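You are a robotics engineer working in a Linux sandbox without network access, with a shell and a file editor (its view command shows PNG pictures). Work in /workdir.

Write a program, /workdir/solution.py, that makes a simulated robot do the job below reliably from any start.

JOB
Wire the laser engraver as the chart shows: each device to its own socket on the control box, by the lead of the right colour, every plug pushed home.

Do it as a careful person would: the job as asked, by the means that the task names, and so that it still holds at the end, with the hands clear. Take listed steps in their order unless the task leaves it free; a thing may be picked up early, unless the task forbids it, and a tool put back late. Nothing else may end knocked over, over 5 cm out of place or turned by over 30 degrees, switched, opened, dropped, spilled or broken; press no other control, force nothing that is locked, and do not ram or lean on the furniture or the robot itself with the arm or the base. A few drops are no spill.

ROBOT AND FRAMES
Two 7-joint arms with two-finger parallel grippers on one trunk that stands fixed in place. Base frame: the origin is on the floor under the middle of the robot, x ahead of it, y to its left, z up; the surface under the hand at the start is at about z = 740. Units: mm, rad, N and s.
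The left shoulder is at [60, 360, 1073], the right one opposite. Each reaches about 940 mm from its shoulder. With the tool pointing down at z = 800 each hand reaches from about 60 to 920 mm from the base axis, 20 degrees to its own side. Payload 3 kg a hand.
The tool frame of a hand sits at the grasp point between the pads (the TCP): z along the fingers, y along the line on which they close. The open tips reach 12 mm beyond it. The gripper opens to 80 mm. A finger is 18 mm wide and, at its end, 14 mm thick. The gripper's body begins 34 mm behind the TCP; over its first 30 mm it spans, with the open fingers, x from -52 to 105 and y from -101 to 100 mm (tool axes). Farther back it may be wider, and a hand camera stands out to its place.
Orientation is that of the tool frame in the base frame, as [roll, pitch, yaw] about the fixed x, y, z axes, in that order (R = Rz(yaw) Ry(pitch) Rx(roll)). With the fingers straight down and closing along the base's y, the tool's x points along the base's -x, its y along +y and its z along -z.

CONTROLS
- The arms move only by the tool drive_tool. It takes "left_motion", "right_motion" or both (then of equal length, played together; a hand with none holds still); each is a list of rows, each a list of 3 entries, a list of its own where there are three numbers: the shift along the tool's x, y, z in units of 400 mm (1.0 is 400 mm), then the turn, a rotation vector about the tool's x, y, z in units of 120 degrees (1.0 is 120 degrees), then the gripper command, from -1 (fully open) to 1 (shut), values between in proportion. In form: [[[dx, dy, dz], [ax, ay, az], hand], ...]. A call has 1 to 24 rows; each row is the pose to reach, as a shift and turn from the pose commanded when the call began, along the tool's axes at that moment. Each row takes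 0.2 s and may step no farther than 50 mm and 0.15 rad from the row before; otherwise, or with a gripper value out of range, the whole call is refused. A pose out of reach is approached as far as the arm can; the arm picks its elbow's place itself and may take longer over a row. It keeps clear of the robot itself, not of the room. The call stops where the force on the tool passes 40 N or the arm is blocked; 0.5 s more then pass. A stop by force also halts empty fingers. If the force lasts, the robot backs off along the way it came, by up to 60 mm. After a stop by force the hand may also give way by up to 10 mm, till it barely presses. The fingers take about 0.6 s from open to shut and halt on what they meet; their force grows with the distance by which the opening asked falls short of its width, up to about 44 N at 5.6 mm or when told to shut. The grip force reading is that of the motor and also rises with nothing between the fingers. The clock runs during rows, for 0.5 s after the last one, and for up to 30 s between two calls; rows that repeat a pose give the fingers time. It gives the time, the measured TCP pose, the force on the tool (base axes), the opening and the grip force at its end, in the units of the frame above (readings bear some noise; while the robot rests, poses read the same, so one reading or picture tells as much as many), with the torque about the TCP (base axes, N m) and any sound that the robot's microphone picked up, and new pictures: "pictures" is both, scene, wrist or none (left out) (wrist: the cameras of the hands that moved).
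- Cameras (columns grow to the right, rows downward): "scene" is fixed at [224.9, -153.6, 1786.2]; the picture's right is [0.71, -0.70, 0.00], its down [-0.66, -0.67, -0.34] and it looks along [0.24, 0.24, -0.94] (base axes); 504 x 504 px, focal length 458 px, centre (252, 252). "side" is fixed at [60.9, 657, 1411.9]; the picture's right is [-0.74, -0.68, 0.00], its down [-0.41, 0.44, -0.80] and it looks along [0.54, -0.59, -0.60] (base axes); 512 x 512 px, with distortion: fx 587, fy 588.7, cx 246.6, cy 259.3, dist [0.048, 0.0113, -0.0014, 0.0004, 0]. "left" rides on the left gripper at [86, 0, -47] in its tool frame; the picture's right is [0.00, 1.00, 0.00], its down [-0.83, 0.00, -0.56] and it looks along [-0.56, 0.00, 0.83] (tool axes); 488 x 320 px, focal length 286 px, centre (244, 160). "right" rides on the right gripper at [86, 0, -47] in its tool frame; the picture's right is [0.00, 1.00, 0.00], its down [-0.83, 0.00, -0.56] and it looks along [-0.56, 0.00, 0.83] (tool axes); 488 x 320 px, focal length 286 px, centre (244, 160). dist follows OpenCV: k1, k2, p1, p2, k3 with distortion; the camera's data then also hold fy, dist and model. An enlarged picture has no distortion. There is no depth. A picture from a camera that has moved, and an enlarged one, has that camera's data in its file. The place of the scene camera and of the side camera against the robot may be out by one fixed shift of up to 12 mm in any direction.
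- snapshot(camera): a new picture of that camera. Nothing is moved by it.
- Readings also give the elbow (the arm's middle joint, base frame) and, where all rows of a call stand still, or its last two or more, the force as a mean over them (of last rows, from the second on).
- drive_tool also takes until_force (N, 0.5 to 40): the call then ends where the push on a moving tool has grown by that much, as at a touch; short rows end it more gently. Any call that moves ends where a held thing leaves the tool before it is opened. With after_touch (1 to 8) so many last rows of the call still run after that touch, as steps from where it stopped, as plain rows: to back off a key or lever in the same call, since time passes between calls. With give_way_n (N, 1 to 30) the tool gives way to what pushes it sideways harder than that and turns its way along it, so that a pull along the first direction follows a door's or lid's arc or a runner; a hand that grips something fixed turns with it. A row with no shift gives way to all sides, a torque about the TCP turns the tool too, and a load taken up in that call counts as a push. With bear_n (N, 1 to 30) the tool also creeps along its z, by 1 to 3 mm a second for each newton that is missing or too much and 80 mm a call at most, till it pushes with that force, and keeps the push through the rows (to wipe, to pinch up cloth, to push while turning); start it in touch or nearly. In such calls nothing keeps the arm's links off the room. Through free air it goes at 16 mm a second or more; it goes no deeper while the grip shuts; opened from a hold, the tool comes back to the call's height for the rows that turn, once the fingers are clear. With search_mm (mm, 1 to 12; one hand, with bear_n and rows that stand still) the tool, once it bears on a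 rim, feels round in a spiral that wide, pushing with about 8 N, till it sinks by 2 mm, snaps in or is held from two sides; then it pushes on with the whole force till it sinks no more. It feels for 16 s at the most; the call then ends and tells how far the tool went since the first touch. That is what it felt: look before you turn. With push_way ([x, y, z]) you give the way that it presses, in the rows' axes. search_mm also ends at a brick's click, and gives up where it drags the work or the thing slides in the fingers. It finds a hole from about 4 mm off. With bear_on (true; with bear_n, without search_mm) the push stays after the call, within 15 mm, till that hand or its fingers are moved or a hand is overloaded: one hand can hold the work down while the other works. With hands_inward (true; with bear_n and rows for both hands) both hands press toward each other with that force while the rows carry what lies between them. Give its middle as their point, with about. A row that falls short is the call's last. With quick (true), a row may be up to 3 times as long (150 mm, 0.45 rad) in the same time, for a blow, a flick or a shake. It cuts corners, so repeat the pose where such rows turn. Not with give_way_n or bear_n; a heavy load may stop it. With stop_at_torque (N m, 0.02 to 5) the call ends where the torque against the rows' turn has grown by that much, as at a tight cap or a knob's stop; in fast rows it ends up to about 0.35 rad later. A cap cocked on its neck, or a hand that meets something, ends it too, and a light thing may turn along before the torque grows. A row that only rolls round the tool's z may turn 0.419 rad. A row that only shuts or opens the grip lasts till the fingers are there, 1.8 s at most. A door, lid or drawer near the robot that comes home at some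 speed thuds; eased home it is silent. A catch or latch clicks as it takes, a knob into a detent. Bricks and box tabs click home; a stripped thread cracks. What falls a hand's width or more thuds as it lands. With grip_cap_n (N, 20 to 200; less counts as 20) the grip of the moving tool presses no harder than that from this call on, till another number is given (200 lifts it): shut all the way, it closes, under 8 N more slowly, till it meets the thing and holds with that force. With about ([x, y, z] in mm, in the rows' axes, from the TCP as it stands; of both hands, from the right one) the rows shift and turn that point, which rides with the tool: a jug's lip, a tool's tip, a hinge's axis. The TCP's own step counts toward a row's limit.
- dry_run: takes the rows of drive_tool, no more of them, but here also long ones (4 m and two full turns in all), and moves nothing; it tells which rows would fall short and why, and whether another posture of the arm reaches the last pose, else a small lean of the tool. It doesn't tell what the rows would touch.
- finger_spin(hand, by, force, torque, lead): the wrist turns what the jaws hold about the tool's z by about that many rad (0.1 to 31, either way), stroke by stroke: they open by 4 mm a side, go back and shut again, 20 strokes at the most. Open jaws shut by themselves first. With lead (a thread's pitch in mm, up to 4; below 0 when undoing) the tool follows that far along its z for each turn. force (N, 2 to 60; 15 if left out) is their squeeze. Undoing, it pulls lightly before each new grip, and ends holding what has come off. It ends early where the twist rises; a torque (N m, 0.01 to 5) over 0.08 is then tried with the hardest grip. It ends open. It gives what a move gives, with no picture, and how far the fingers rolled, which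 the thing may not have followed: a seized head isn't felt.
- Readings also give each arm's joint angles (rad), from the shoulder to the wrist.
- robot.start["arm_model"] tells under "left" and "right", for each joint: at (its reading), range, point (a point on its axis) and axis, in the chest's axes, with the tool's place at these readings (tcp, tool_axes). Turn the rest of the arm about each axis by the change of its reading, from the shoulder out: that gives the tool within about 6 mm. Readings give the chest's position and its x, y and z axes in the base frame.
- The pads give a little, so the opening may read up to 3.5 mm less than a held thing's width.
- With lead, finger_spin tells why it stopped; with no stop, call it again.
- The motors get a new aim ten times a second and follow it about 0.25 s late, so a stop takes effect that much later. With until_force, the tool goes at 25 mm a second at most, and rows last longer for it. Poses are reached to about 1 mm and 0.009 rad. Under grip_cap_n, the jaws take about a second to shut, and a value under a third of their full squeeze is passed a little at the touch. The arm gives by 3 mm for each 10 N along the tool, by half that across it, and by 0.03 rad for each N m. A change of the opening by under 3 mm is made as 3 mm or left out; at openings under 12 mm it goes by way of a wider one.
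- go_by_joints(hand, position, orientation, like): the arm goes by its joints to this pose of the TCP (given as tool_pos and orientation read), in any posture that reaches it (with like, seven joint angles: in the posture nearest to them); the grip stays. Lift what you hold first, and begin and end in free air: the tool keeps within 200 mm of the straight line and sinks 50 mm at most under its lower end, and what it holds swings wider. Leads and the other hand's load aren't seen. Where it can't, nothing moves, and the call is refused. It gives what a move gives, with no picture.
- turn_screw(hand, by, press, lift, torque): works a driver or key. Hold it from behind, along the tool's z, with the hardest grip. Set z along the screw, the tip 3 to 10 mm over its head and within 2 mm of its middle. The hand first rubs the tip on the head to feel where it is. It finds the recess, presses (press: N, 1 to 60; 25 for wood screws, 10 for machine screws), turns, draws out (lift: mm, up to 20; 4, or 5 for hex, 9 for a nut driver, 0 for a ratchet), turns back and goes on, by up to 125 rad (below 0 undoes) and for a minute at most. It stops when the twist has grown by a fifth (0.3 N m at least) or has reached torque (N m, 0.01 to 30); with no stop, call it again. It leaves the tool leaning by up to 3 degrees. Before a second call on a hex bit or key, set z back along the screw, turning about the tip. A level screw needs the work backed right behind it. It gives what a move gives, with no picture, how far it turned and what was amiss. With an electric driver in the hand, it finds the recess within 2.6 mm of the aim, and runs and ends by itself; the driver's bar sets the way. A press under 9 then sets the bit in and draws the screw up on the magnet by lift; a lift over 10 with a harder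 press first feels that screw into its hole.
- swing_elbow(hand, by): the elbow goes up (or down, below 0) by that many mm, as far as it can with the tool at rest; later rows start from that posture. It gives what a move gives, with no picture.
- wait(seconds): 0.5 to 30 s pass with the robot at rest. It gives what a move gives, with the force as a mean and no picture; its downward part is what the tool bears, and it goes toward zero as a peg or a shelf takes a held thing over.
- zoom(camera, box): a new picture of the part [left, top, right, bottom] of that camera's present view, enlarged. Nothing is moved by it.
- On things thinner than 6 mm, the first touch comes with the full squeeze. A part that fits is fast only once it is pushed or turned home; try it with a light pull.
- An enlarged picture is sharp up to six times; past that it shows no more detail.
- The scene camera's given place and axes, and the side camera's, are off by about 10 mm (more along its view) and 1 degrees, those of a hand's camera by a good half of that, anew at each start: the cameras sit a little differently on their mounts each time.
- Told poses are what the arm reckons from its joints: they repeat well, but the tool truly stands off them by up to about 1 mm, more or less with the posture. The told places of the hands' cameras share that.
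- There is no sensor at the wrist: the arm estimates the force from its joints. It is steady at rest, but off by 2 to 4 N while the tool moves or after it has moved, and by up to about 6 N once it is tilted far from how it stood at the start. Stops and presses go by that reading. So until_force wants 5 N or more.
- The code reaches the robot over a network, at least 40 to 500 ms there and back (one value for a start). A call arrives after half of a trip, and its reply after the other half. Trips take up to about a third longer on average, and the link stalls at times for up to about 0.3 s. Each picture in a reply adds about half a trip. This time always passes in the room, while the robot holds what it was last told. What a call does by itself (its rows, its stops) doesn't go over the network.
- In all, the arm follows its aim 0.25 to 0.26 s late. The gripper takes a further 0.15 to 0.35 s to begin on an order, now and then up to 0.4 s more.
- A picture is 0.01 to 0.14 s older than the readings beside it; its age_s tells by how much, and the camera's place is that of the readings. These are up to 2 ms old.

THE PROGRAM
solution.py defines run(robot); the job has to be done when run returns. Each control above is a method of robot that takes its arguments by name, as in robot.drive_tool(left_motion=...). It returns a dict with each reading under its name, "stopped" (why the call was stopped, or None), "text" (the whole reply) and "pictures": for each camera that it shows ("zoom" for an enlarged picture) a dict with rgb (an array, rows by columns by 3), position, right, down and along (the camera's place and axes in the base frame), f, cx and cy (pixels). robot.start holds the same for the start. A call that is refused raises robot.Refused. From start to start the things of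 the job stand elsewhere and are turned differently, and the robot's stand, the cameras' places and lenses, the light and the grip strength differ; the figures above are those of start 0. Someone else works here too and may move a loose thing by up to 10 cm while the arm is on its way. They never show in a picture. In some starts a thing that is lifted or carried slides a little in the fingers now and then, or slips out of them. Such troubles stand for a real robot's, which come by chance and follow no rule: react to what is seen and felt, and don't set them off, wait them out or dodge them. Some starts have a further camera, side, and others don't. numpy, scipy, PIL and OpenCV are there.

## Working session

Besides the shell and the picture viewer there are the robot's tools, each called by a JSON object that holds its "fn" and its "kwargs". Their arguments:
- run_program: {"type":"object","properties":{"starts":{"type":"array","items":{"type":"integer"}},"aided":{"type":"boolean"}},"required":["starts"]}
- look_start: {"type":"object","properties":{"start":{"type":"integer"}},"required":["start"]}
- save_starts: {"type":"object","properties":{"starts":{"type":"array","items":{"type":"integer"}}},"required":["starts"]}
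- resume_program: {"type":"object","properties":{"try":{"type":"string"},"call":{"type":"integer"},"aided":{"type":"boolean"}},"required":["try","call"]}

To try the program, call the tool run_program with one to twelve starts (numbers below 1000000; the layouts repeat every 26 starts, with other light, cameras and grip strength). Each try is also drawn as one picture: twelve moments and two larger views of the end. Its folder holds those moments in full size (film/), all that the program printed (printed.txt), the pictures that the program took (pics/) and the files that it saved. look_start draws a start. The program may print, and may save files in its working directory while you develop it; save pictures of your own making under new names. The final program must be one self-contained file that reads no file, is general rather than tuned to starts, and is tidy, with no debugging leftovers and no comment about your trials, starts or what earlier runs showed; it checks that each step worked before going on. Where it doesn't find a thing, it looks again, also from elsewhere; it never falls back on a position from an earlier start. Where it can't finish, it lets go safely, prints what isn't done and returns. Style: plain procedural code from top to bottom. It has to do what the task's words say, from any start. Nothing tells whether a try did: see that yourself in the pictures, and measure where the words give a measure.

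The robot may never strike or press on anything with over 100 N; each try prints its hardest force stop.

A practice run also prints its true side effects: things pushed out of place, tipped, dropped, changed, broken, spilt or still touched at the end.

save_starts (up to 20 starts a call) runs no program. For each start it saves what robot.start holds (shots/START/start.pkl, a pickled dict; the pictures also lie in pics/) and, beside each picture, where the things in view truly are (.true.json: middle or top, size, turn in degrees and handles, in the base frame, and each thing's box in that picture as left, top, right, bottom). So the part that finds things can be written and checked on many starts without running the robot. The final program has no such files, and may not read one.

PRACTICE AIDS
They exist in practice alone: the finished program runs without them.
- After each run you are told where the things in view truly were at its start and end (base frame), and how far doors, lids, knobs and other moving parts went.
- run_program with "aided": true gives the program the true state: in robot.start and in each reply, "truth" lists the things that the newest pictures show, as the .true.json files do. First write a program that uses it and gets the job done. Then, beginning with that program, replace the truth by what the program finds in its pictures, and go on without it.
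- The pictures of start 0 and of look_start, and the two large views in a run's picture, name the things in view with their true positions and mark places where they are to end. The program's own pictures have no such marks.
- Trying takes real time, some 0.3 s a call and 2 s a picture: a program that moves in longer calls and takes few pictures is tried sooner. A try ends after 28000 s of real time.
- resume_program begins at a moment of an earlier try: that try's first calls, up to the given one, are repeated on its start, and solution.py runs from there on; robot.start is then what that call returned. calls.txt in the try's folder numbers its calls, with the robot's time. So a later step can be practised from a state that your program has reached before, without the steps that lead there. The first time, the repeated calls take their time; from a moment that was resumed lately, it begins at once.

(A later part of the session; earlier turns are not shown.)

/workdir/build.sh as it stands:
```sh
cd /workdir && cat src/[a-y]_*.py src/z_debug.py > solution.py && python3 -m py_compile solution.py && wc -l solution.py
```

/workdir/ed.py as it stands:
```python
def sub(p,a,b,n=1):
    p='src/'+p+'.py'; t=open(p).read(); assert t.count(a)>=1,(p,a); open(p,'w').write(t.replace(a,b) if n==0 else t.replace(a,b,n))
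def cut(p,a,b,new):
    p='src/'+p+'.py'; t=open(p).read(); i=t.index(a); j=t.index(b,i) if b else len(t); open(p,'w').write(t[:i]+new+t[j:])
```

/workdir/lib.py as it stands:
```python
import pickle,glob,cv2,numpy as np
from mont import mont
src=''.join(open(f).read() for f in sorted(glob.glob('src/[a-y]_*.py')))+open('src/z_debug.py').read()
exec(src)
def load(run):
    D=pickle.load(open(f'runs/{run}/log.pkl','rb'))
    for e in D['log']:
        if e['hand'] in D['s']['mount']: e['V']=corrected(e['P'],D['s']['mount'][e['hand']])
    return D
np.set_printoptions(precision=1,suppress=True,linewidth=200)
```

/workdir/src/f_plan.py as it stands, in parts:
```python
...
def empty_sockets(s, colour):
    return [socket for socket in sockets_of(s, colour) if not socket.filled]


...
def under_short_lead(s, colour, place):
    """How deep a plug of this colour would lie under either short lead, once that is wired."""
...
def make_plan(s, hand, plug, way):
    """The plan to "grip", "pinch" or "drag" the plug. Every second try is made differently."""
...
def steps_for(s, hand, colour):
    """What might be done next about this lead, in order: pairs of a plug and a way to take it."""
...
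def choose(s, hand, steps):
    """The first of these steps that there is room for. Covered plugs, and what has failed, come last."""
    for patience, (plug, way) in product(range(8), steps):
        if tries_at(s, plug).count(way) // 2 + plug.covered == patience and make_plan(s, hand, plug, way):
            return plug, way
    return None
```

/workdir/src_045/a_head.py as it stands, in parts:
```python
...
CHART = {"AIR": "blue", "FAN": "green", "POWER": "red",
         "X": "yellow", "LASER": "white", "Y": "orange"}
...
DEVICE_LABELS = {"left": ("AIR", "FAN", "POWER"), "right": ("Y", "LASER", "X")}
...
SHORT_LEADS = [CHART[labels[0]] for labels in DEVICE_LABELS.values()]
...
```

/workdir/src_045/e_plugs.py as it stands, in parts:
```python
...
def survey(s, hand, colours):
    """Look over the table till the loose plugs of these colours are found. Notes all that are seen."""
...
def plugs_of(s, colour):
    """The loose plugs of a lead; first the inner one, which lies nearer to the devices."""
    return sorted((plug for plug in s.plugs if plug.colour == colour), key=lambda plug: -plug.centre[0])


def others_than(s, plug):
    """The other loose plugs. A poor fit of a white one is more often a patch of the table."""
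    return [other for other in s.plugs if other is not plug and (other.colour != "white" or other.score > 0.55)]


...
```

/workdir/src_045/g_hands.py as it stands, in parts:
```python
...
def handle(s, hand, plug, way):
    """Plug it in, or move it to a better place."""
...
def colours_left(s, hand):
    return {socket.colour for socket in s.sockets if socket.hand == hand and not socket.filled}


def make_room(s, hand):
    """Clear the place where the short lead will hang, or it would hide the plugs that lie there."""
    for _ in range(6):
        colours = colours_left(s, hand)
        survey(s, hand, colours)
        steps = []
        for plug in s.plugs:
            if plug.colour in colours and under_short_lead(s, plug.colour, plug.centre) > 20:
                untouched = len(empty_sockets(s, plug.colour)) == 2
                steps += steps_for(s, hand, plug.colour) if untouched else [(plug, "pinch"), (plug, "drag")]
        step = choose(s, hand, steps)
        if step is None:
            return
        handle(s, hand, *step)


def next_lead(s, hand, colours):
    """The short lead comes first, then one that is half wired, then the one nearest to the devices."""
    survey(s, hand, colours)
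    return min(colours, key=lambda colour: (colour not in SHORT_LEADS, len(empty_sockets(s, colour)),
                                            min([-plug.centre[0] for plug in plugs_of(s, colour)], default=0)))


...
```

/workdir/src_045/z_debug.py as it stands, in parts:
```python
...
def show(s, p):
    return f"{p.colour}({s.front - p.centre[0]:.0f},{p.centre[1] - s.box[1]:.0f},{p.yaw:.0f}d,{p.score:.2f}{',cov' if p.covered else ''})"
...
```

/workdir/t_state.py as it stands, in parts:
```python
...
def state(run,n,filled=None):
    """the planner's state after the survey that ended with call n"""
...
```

```bash
cd /workdir && cat src/c_camera.py src/d_sockets.py src/e_plugs.py
```

```text
# ---------------------------------------------------------------- cameras

def corrected(picture, mount):
    """The picture with its camera shifted (mount[:3]) and turned (mount[3:]) on its mount."""
    u, _, v = np.linalg.svd(np.column_stack([picture[k] for k in ("right", "down", "along")]))
    axes = u @ v @ Rotation.from_rotvec(mount[3:], degrees=True).as_matrix()
    return dict(picture, position=np.asarray(picture["position"]) + u @ v @ mount[:3],
                right=axes[:, 0], down=axes[:, 1], along=axes[:, 2])


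def snapshot(s, hand):
    return s.robot.snapshot(camera=hand)["pictures"][hand]


def project(view, points):
    """Picture coordinates (column, row) of points."""
    d = np.asarray(points, float) - view["position"]
    scale = view["f"] / np.maximum(d @ view["along"], 1.0)
    return np.stack([view["cx"] + scale * (d @ view["right"]),
                     view["cy"] + scale * (d @ view["down"])], -1)


def on_level(view, pixels, z):
    """The points at height z that these pixels show."""
    rays = (view["along"] + (pixels[..., :1] - view["cx"]) / view["f"] * view["right"]
            + (pixels[..., 1:] - view["cy"]) / view["f"] * view["down"])
    return view["position"] + rays * (z - view["position"][2]) / rays[..., 2:]


def sample(view, image, points, outside=0.0):
    """The values of a one-channel image where it shows these points."""
    pixels = project(view, points) - 0.5
    return ndimage.map_coordinates(image, [pixels[..., 1], pixels[..., 0]], order=1, cval=outside)


def place_camera(s, hand, place, angles):
    return move(s, hand, np.asarray(place) - tool_axes(angles) @ CAMERA_IN_TOOL, angles)


def face_toward(s, hand, point, yaw=0, tilt=10, roll=0, elevation=35, distance=190):
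    """Bring the camera before a point on the devices' fronts."""
    place = point - distance * turned(yaw, -elevation)[:, 0]
    return place_camera(s, hand, place, (yaw, tilt, roll))


def balanced(picture):
    """The picture's colours in proportion to those of the light table top."""
    image = picture["rgb"].astype(np.float32) + 2
    pixels = image[::3, ::3].reshape(-1, 3)
    pale = pixels[(pixels.min(1) > 0.55 * pixels.max(1)) & (pixels.max(1) < 255)]
    if len(pale) > 100:
        pixels = pale
    return image / np.median(pixels[pixels.sum(1) >= np.median(pixels.sum(1))], 0)


# ---------------------------------------------------------------- sockets

def find_pump(picture):
    """The middle of the foot of the blue pump's front, or None."""
    image = cv2.GaussianBlur(balanced(picture), (0, 0), 1)
    blue = (image[..., 2] > 1.45 * image[..., 0]).astype(np.uint8)
    for operation, size in ((cv2.MORPH_OPEN, 3), (cv2.MORPH_CLOSE, 7), (cv2.MORPH_OPEN, 21)):
        blue = cv2.morphologyEx(blue, operation, np.ones((size, size)))
    count, labels, stats, _ = cv2.connectedComponentsWithStats(blue)
    if count < 2:
        return None
    pixels = np.argwhere(labels == 1 + stats[1:, cv2.CC_STAT_AREA].argmax())[:, ::-1] + 0.5
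    points = on_level(picture, pixels, TABLE_Z)
    front = points[:, 0].min()
    across = points[points[:, 0] < front + 15, 1]
    return np.array([front, (across.min() + across.max()) / 2, TABLE_Z])


def find_rings(view, front, least):
    """The centres of the sockets' rims, taken to lie in the upright plane x = front."""
    per_mm = 3
    middle = view["position"][1] + (front - view["position"][0]) * view["along"][1] / view["along"][0]
    y, z = np.meshgrid(middle + np.arange(-220, 220, 1 / per_mm),
                       TABLE_Z + np.arange(10, 125, 1 / per_mm))
    points = np.stack([np.full_like(y, front), y, z], -1)
    colours = view["rgb"].astype(np.float32)
    flat = sample(view, (colours.min(-1) + colours.mean(-1)) / 2, points, outside=-1)
    radius = np.hypot(*np.mgrid[-20:21, -20:21]) / per_mm
    rim = np.exp(-2 * (radius - RING_RADIUS) ** 2)
    hole = 1 / (1 + np.exp(4 * (radius - RING_RADIUS + 0.2)))
    score = np.maximum(*[cv2.matchTemplate(flat, (rim - dark * hole).astype(np.float32),
                                           cv2.TM_CCOEFF_NORMED) for dark in (0, 0.6)])
    score[ndimage.minimum_filter(flat, 31)[20:-20, 20:-20] < 0] = 0
    peaks = (score == ndimage.maximum_filter(score, 21)) & (score > least)
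    rings = []
    for i, j in np.argwhere(peaks[1:-1, 1:-1]) + 1:
        shift = [(a - c) / (2 * (a - 2 * b + c) - 1e-9)
                 for a, b, c in (score[i, j - 1:j + 2], score[i - 1:i + 2, j])]
        rings.append(points[i + 20, j + 20] + np.array([0, *shift]) / per_mm)
    return np.array(sorted(rings, key=lambda ring: -ring[1])).reshape(-1, 3)


def find_box(view, front):
    """The control box's six evenly spaced sockets from left to right, or None."""
    for offset in (0, -15, 15, -30, 30):
        rings = find_rings(view, front + offset, 0.5)
        for first in rings:
            row = rings[(abs(rings[:, 2] - first[2]) < 8) & (rings[:, 1] <= first[1])][:6]
            steps = np.linalg.norm(np.diff(row, axis=0), axis=1)
            if len(row) == 6 and np.ptp(steps) < 4 and abs(steps.mean() - SOCKET_PITCH) < 8:
                return view["position"] + (row - view["position"]) * SOCKET_PITCH / steps.mean()
    return None


def adjust(pictures, sightings, mount, sockets):
    """Fit the camera's mount and the sockets' places to all sightings of their rims."""
    def misfit(values):
        views = [corrected(picture, values[:6]) for picture in pictures]
        places = values[6:].reshape(-1, 3)
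        seen = [project(views[k], places[n]) - pixel for k, n, pixel in sightings]
        steps = np.diff(places[:6], axis=0)
        return np.concatenate([*seen, np.linalg.norm(steps, axis=1) - SOCKET_PITCH, steps[:, 2] / 2,
                               values[:3] / 20, values[3:6] / 2, (places[:, 0] - places[:6, 0].mean()) / 3])

    values = least_squares(misfit, np.r_[mount, sockets.ravel()], loss="soft_l1", ftol=1e-4).x
    return values[:6], values[6:].reshape(-1, 3)


def map_sockets(s, hand, guess):
    """Calibrate this hand's camera on the control box and find the sockets on its side."""
    side = SIDE[hand]
    for shift, distance in ((0, 230), (0, 200), (60, 250), (-60, 250), (140, 250), (-140, 250)):
        face_toward(s, hand, guess + [0, shift, 0], tilt=15, distance=distance)
        pictures = [snapshot(s, hand)]
        sockets = find_box(pictures[0], guess[0])
        if sockets is not None:
            break
    else:
        return False
    mount = np.zeros(6)
    sightings = [(0, n, project(pictures[0], place)) for n, place in enumerate(sockets)]

    def look(point, **how):
        nonlocal mount, sockets
        face_toward(s, hand, point, **how)
        pictures.append(snapshot(s, hand))
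        view = corrected(pictures[-1], mount)
        for ring in find_rings(view, sockets[:6, 0].mean(), 0.61):
            apart = np.linalg.norm(sockets - ring, axis=1)
            if apart.min() > 35 and side * (ring[1] - sockets[:6, 1].mean()) > 3 * SOCKET_PITCH:
                sockets = np.vstack([sockets, ring])
                apart = np.append(apart, 0)
            if apart.min() < 12:
                sightings.append((len(pictures) - 1, apart.argmin(), project(view, ring)))
        mount, sockets = adjust(pictures, sightings, mount, sockets)

    for yaw, tilt, roll, elevation in ((0, -5, 0, 48), (20, 10, 20, 38), (40, 10, 0, 38),
                                       (-15, 22, -20, 30), (-40, 10, 0, 38)):
        look(sockets[:6].mean(0), yaw=yaw, tilt=tilt, roll=roll, elevation=elevation)
    middle = sockets[:6].mean(0)
    for distance, elevation in ((210, 38), (190, 44), (240, 34)):
        for n, out in enumerate(range(170, 480, 60)):
            look(middle + [0, side * out, 20], yaw=12 * (-1) ** n,
                 distance=distance, elevation=elevation)
        times = np.bincount([n for _, n, _ in sightings])[6:]
        devices = [sockets[6 + n] for n in np.argsort(-times)[:3] if times[n] >= 2]
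        devices.sort(key=lambda place: side * place[1])
        if len(devices) == len(DEVICE_LABELS[hand]):
            break
    else:
        return False
    s.mount[hand] = mount
    s.box = sockets[:6].mean(0)
    s.front = s.box[0]
    for label, place in zip(DEVICE_LABELS[hand], devices):
        for name, at in ((label + " on the control box", sockets[BOX_LABELS.index(label)]),
                         (label + " on the device", place)):
            far = np.linalg.norm((at - s.now["chest position"] - SHOULDER * [1, side, 1])[:2]) > 730
            tilt = 16 if far or name == "FAN on the device" else 8     # the fan stands tall
            s.sockets.append(SimpleNamespace(name=name, place=at, hand=hand, tilt=tilt,
                                             colour=CHART[label], filled=False, misses=0))
    dbg(s, 'mount', hand, mount, times, sockets)  #DBG
    return True


def map_installation(s):
    for hand in SIDE:
        set_opening(s, hand, 0, wait=False)
        park(s, hand)
    for x, y, z in ((520, 240, 1050), (440, 340, 1080), (560, 80, 1080), (600, 420, 1080)):
        move(s, "left", [x, y, z], (0, 0))
        pump = find_pump(snapshot(s, "left"))
        if pump is not None and map_sockets(s, "left", pump + [0, -4.5 * SOCKET_PITCH, 40]):
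            break
    else:
        return False
    rise(s, "left")
    park(s, "left")
    if not map_sockets(s, "right", s.box):
        return False
    rise(s, "right")
    park(s, "right")
    return True


# ---------------------------------------------------------------- finding plugs

def look_down(s, hand):
    """A calibrated picture, with its brightness and how surely each pixel has each lead's colour."""
    view = corrected(snapshot(s, hand), s.mount[hand])
    image = cv2.GaussianBlur(balanced(view), (0, 0), 0.6)
    hue, saturation, value = cv2.split(cv2.cvtColor(image, cv2.COLOR_RGB2HSV))
    for colour, (middle, tolerance, least) in HUES.items():
        view[colour] = (np.clip(0.5 + (tolerance - abs((hue - middle + 180) % 360 - 180)) / 6, 0, 1)
                        * np.clip(0.5 + (saturation - least) / 0.2, 0, 1) * (value > 0.1))
    view["white"] = ((saturation < 0.33) & (value > 0.3)
                     & (view["green"] < 0.5) & (view["blue"] < 0.5)).astype(np.float32)
    view["brightness"] = np.log(image.mean(-1))
    grey = cv2.cvtColor(view["rgb"], cv2.COLOR_RGB2GRAY)
    view["white cord"] = ((view["white"] > 0) & (ndimage.white_tophat(view["brightness"], 9) > 0.09)
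                          & (grey > 1.05 * cv2.medianBlur(grey, 21)))
    return view


def uncovered(view, colour):
    """Where this colour shows, or seems to be hidden by a cord of another."""
    cords = sum(view[other] for other in (*HUES, "white cord") if other != colour).clip(0, 1)
    bridged = cv2.morphologyEx(view[colour], cv2.MORPH_CLOSE, cv2.getStructuringElement(cv2.MORPH_ELLIPSE, (13, 13)))
    return np.maximum(view[colour], bridged * ndimage.maximum_filter(cords, 3))


def level_grid(middle, reach, per_mm):
    """Points in a level square round the middle; columns go along x, rows along y."""
    x, y = np.meshgrid(*[np.arange(-reach * per_mm, reach * per_mm + 1) / per_mm] * 2)
    return middle + np.stack([x, y, 0 * x], -1)


def outlines(view, colour, grid, per_mm):
    """Maps of the lead's colour and of the edges round it, as if seen from straight above.

    A coloured plug is where its colour shows at the levels of both its top and its foot.
    A white plug stands out only by its top, which is brighter than what lies round it.
    """
    up = np.array([0, 0, PLUG_HALF[2] - 0.5])
    if colour == "white":
        fill = sample(view, view[colour], grid + up)
        relief = sample(view, view["brightness"], grid + up) / 0.12
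        weight = ndimage.minimum_filter(fill, 3 * per_mm + 2)
    else:
        whole = uncovered(view, colour)
        fill = np.minimum(sample(view, whole, grid + up), sample(view, whole, grid - up))
        relief, weight = 3 * fill, 1.0
    edges = [ndimage.gaussian_filter(relief, 0.7 * per_mm, order) * per_mm for order in ((0, 1), (1, 0))]
    return np.dstack([fill, *(edges / (np.hypot(*edges) + 0.15) * weight)]).astype(np.float32)


def plug_score(maps, yaw, per_mm):
    """For each place on maps that were turned by yaw, how well a plug's outline fits there."""
    def mean(image, length, width, along=0.0, across=0.0):
        size = [int(side * per_mm) // 2 * 2 + 1 for side in (length, width)]
        return np.roll(cv2.blur(image, size), (-round(across * per_mm), -round(along * per_mm)), (0, 1))

    cos, sin, _ = heading(yaw).astype(np.float32)
    lengthwise = maps[..., 1] * cos + maps[..., 2] * sin
    crosswise = maps[..., 2] * cos - maps[..., 1] * sin
    sides = [-way * mean(crosswise, 24, 1, across=way * (PLUG_HALF[1] - 0.3)) for way in (1, -1)]
    ends = [-way * mean(lengthwise, 1, 12, along=way * (PLUG_HALF[0] - 0.3)) for way in (1, -1)]
    return (sum(sides) + 0.7 * sum(ends) + np.minimum(*sides) + 0.6 * np.minimum(*ends)) / 5 \
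        * mean(maps[..., 0], 22, 9)


def best_fits(maps, grid, per_mm, yaws, least):
    """The places and yaws (either way round) at which plugs fit, the best first."""
    size = maps.shape[1::-1]
    scores = []
    for yaw in yaws:
        turn = cv2.getRotationMatrix2D(((size[0] - 1) / 2, (size[1] - 1) / 2), float(yaw), 1)
        score = plug_score(cv2.warpAffine(maps, turn, size), yaw, per_mm)
        scores.append(cv2.warpAffine(score, turn, size, flags=cv2.WARP_INVERSE_MAP | cv2.INTER_LINEAR))
    best, which = np.max(scores, 0), np.argmax(scores, 0)
    peaks = np.argwhere((best > least) & (best == ndimage.maximum_filter(best, 19 * per_mm)))
    return sorted(((best[i, j], grid[i, j], yaws[which[i, j]]) for i, j in peaks), key=lambda fit: -fit[0])


def patch(view, image, centre, yaw, along, across, up=0.0):
    """An image's values on a level patch that is given in a plug's own axes."""
    x, y = np.meshgrid(along, across, indexing="ij")
    return sample(view, image, centre + np.stack([x, y, 0 * x + up], -1) @ turned(yaw).T)


def tail_strength(view, colour, centre, yaw):
    """How clearly a cord leaves the plug against this heading."""
    image = view["brightness" if colour == "white" else colour]
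    behind = patch(view, image, centre, yaw, -np.arange(22, 38), np.arange(-11, 12), -1)
    cord = np.median((behind[:, 4:-4] - np.maximum(behind[:, :-8], behind[:, 8:])).max(1))
    if colour == "white":
        return cord
    return cord + 2 * patch(view, image, centre, yaw, -np.arange(18, 24), np.arange(-1, 2)).mean()


def in_full_view(view, points):
    """Whether plugs here are clear of the picture's borders and of the fingers."""
    column, row = ((project(view, points) - [view["cx"], view["cy"]]) / view["f"]).T
    return (abs(column) < 0.76) & (-0.5 < row) & (row < np.where(abs(column) < 0.45, 0.26, 0.48))


def find_clutter(view):
    """Points of the table top at which plugs or cords lie."""
    image = cv2.GaussianBlur(view["rgb"], (0, 0), 0.8)
    odd = abs(np.log((image + 8.0) / (cv2.medianBlur(image, 21) + 8.0))).max(-1) > 0.1
    points = on_level(view, np.argwhere(odd[::2, ::2])[:, ::-1] * 2.0 + 0.5, TABLE_Z + 3)
    return points[in_full_view(view, points)]


def find_plugs(s, view, middle, reach, per_mm=1):
    """The loose plugs that the picture shows round this point of the table."""
    grid = level_grid(np.array([*middle[:2], LYING_Z]), reach, per_mm)
    seated = [socket.place - [PLUG_HALF[0], 0, 0] for socket in s.sockets if socket.filled]
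    seated = on_level(view, project(view, np.reshape(seated, (-1, 3))), LYING_Z)
    plugs = []
    for colour in dict.fromkeys(socket.colour for socket in s.sockets if not socket.filled):
        maps = outlines(view, colour, grid, per_mm)
        for score, centre, yaw in best_fits(maps, grid, per_mm, np.arange(0, 180, 10 / per_mm), 0.2):
            tail, yaw = max((tail_strength(view, colour, centre, way), way) for way in (yaw, yaw - 180))
            pin = patch(view, view["brightness"], centre, yaw, np.arange(17, 25), np.arange(-3, 4))
            top = patch(view, view[colour], centre, yaw, np.arange(-12, 13), np.arange(-4, 5), 7)
            if colour == "white" and (score < 0.42 or tail < 0.07 or np.ptp(pin) < 0.25):
                continue
            if (6 < s.front - centre[0] < 380 and abs(centre[1] - s.box[1]) < 490 and in_full_view(view, centre)
                    and all(np.linalg.norm(centre - place) > 16 for place in seated)):
                plugs.append(SimpleNamespace(colour=colour, centre=centre, yaw=yaw, score=score,
                                             covered=top.mean() < 0.88))
                plugs[-1].info = (tail, np.ptp(pin), top.mean())  #DBG
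    return plugs


def find_cord(s, view, colour):
    """Points of the open table top at which this lead lies."""
    found = view[colour] > 0.8
    if colour == "white":
        found = view["white cord"] & (ndimage.maximum_filter(sum(view[other] for other in HUES), 13) < 0.8)
    pixels = np.argwhere(ndimage.binary_opening(found, np.ones((2, 2))))[:, ::-1] + 0.5
    points = on_level(view, pixels, LYING_Z)
    before, aside, _ = (s.box - points).T
    return points[in_full_view(view, points) & (80 < before) & (before < 315) & (abs(aside) < 480)]


def cords_seen(s, colours):
    """Points at which the last survey showed these leads."""
    return np.vstack([np.empty((0, 3))] + [find_cord(s, *both) for both in product(s.views, colours)])


def tries_at(s, plug):
    """The ways in which a plug at this place has been tried."""
    return [how for other, how in s.tries if other.colour == plug.colour and apart(plug, other) < 20]


def survey(s, hand, colours):
    """Look over the table till the loose plugs of these colours are found. Notes all that are seen."""
    loose = [socket.colour for socket in s.sockets if not socket.filled]
    seen, s.views = [], []
    set_opening(s, hand, 24, wait=False)
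    for before, aside in ((150, 60), (280, 60), (150, 250), (270, 250), (210, -90),
                          (150, 430), (270, 430), (330, 150), (110, 130)):
        place_camera(s, hand, [s.front - before, s.box[1] + SIDE[hand] * aside, 1030], (0, -22))
        s.robot.tag = 'survey'  #DBG
        view = look_down(s, hand)
        s.views.append(view)
        for plug in find_plugs(s, view, view["position"] + [50, 0, 0], 250):
            plug.score -= 0.05 * len(tries_at(s, plug))
            seen.append(plug)
        s.plugs = []
        for plug in sorted(seen, key=lambda plug: -plug.score):
            if (len(plugs_of(s, plug.colour)) < loose.count(plug.colour)
                    and all(apart(plug, other) > 12 for other in s.plugs)):
                s.plugs.append(plug)
        sure = [plug.colour for plug in s.plugs if plug.score > 0.5]
        if len(s.views) > 1 and all(sure.count(colour) == loose.count(colour) for colour in colours):
            break
    s.loops = cords_seen(s, set(CHART.values()) - set(loose))
    dbg(s, 'survey', hand, len(s.views), *[show(s, p) for p in s.plugs if p.colour in colours])  #DBG


def plugs_of(s, colour):
    """The loose plugs of a lead; first the inner one, which lies nearer to the devices."""
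    return sorted((plug for plug in s.plugs if plug.colour == colour), key=lambda plug: -plug.centre[0])


def others_than(s, plug):
    """The other loose plugs. A poor fit of a white one is more often a patch of the table."""
    return [other for other in s.plugs if other is not plug and (other.colour != "white" or other.score > 0.55)]


def apart(plug, other):
    return np.linalg.norm(plug.centre - other.centre)
```

```bash
cd /workdir && cat b1.sh; sh b1.sh 045_start127 | tail -50; python3 t_state.py 045_start127 250 orange; python3 t_state.py 045_start127 225 orange
```

```text
#!/bin/sh
python3 brief.py "$@" | sed 's/ MISS#[0-9]*\[-[0-9]*,-[0-9][0-9],-*[0-9]\]//g; s/ back1[0-3]//' | grep -v 'survey#' | cut -c1-170
== 045_start127
#64 blue(84,34,-110d,0.70) pinch put[-36,28]g27.4
#81 blue(117,59,-130d,0.69) grip g13.0/11.0 | AIR-box snap d6.9
#106 blue(57,178,30d,0.64) grip g13.0/10.8 | AIR-dev snap d7.0
#129 red(152,15,-90d,0.77) grip g13.0/10.0 | POWER-dev snap d7.3 UNTWIST True [-1.585, 0.148, 1.475, 2.45
#153 red(219,29,-100d,0.73) grip g13.0/10.6 | POWER-box snap d7.4
#176 green(240,104,-110d,0.68) grip g13.0/10.7 | FAN-dev snap d6.5
#199 green(287,100,-110d,0.69) grip g13.0/10.3 | FAN-box snap d6.4
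#225 white(163,-100,90d,0.83) grip g13.0/10.9 | LASER-dev snap d8.1
#290 white(203,-104,90d,0.83) grip g13.0/10.4 | LASER-box snap d6.8
#313 yellow(242,-98,90d,0.71) grip g13.0/10.9 | X-dev snap d6.3
#338 yellow(304,-105,110d,0.68) grip g13.0/10.3 | X-box snap d7.2
   orange(50,-215,110d,0.66)
   orange(9,-204,110d,0.54)
   orange(51,-215,110d,0.65) pinch[20, 0]
   orange(9,-204,110d,0.55)
```

```bash
cd /workdir && cat > /tmp/e1.py <<'EOF'
from ed import *
cut('g_hands','def make_room(s, hand):','def next_lead(','''def make_room(s, hand):
    """Clear the place where the short lead will hang, or it would hide the plugs that lie there."""
    for _ in range(7):
        colours = colours_left(s, hand)
        survey(s, hand, colours)
        steps = []
        for plug in others_than(s, None):
            if plug.colour in colours and under_short_lead(s, plug.colour, plug.centre) > 20:
                untouched = len(empty_sockets(s, plug.colour)) == 2
                steps += steps_for(s, hand, plug.colour) if untouched else [(plug, "pinch"), (plug, "drag")]
        step = choose(s, hand, steps)
        if step is None:
            return
        handle(s, hand, *(barred_by(s, hand, *step) or step))


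''')
sub('f_plan','''            return plug, way
    return None
''','''            return plug, way
    return None


def barred_by(s, hand, plug, way):
    """The short lead's next step, if there would be no room for it once this plug is seated."""
    step = choose(s, hand, steps_for(s, hand, SHORT_LEADS[hand]))
    if step is None or way != "grip":
        return None
    socket = make_plan(s, hand, plug, way).socket
    socket.filled = True
    plan = make_plan(s, hand, *step) if step[0].colour != plug.colour else True
    socket.filled = False
    return None if plan else step
''')
EOF
cat ed.py; grep -n "SHORT_LEADS" src/*.py
```

```text
def sub(p,a,b,n=1):
    p='src/'+p+'.py'; t=open(p).read(); assert t.count(a)>=1,(p,a); open(p,'w').write(t.replace(a,b) if n==0 else t.replace(a,b,n))
def cut(p,a,b,new):
    p='src/'+p+'.py'; t=open(p).read(); i=t.index(a); j=t.index(b,i) if b else len(t); open(p,'w').write(t[:i]+new+t[j:])
src/a_head.py:24:SHORT_LEADS = [CHART[labels[0]] for labels in DEVICE_LABELS.values()]
src/f_plan.py:57:    for short in SHORT_LEADS:
src/f_plan.py:149:    if plug.colour not in SHORT_LEADS and any(cramped(s, twin) and twin.centre[0] > plug.centre[0] for twin in twins):
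src/f_plan.py:176:        if colour in SHORT_LEADS and cramped(s, inner):
src/g_hands.py:101:    if first and plan.socket.colour in SHORT_LEADS:
src/g_hands.py:250:    return min(colours, key=lambda colour: (colour not in SHORT_LEADS, len(empty_sockets(s, colour)),
```

```bash
cd /workdir && python3 - <<'EOF'
import re
t=open('/tmp/e1.py').read()
t=t.replace("steps_for(s, hand, SHORT_LEADS[hand])","steps_for(s, hand, CHART[DEVICE_LABELS[hand][0]])").replace("plan = make_plan(s, hand, *step) if step[0].colour != plug.colour else True","plan = make_plan(s, hand, *step)")
open('/tmp/e1.py','w').write(t)
EOF
PYTHONPATH=. python3 /tmp/e1.py && sh build.sh && python3 - <<'EOF'
from t_state import *
s,hand=state('045_start127',225)
p=plugs_of(s,'white')[0]
r=barred_by(s,hand,p,'grip'); print(show(s,r[0]),r[1])
EOF
python3 -c "
for l in (23,0,21,8,6,25,1,22,2,4,7,10,14,16,17,19,20): print(l,[l+26*k for k in range(4,9)])"
```

```text
1095 solution.py
orange(51,-215,110d,0.65) pinch
23 [127, 153, 179, 205, 231]
0 [104, 130, 156, 182, 208]
21 [125, 151, 177, 203, 229]
8 [112, 138, 164, 190, 216]
6 [110, 136, 162, 188, 214]
25 [129, 155, 181, 207, 233]
1 [105, 131, 157, 183, 209]
22 [126, 152, 178, 204, 230]
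2 [106, 132, 158, 184, 210]
4 [108, 134, 160, 186, 212]
7 [111, 137, 163, 189, 215]
10 [114, 140, 166, 192, 218]
14 [118, 144, 170, 196, 222]
16 [120, 146, 172, 198, 224]
17 [121, 147, 173, 199, 225]
19 [123, 149, 175, 201, 227]
20 [124, 150, 176, 202, 228]
```

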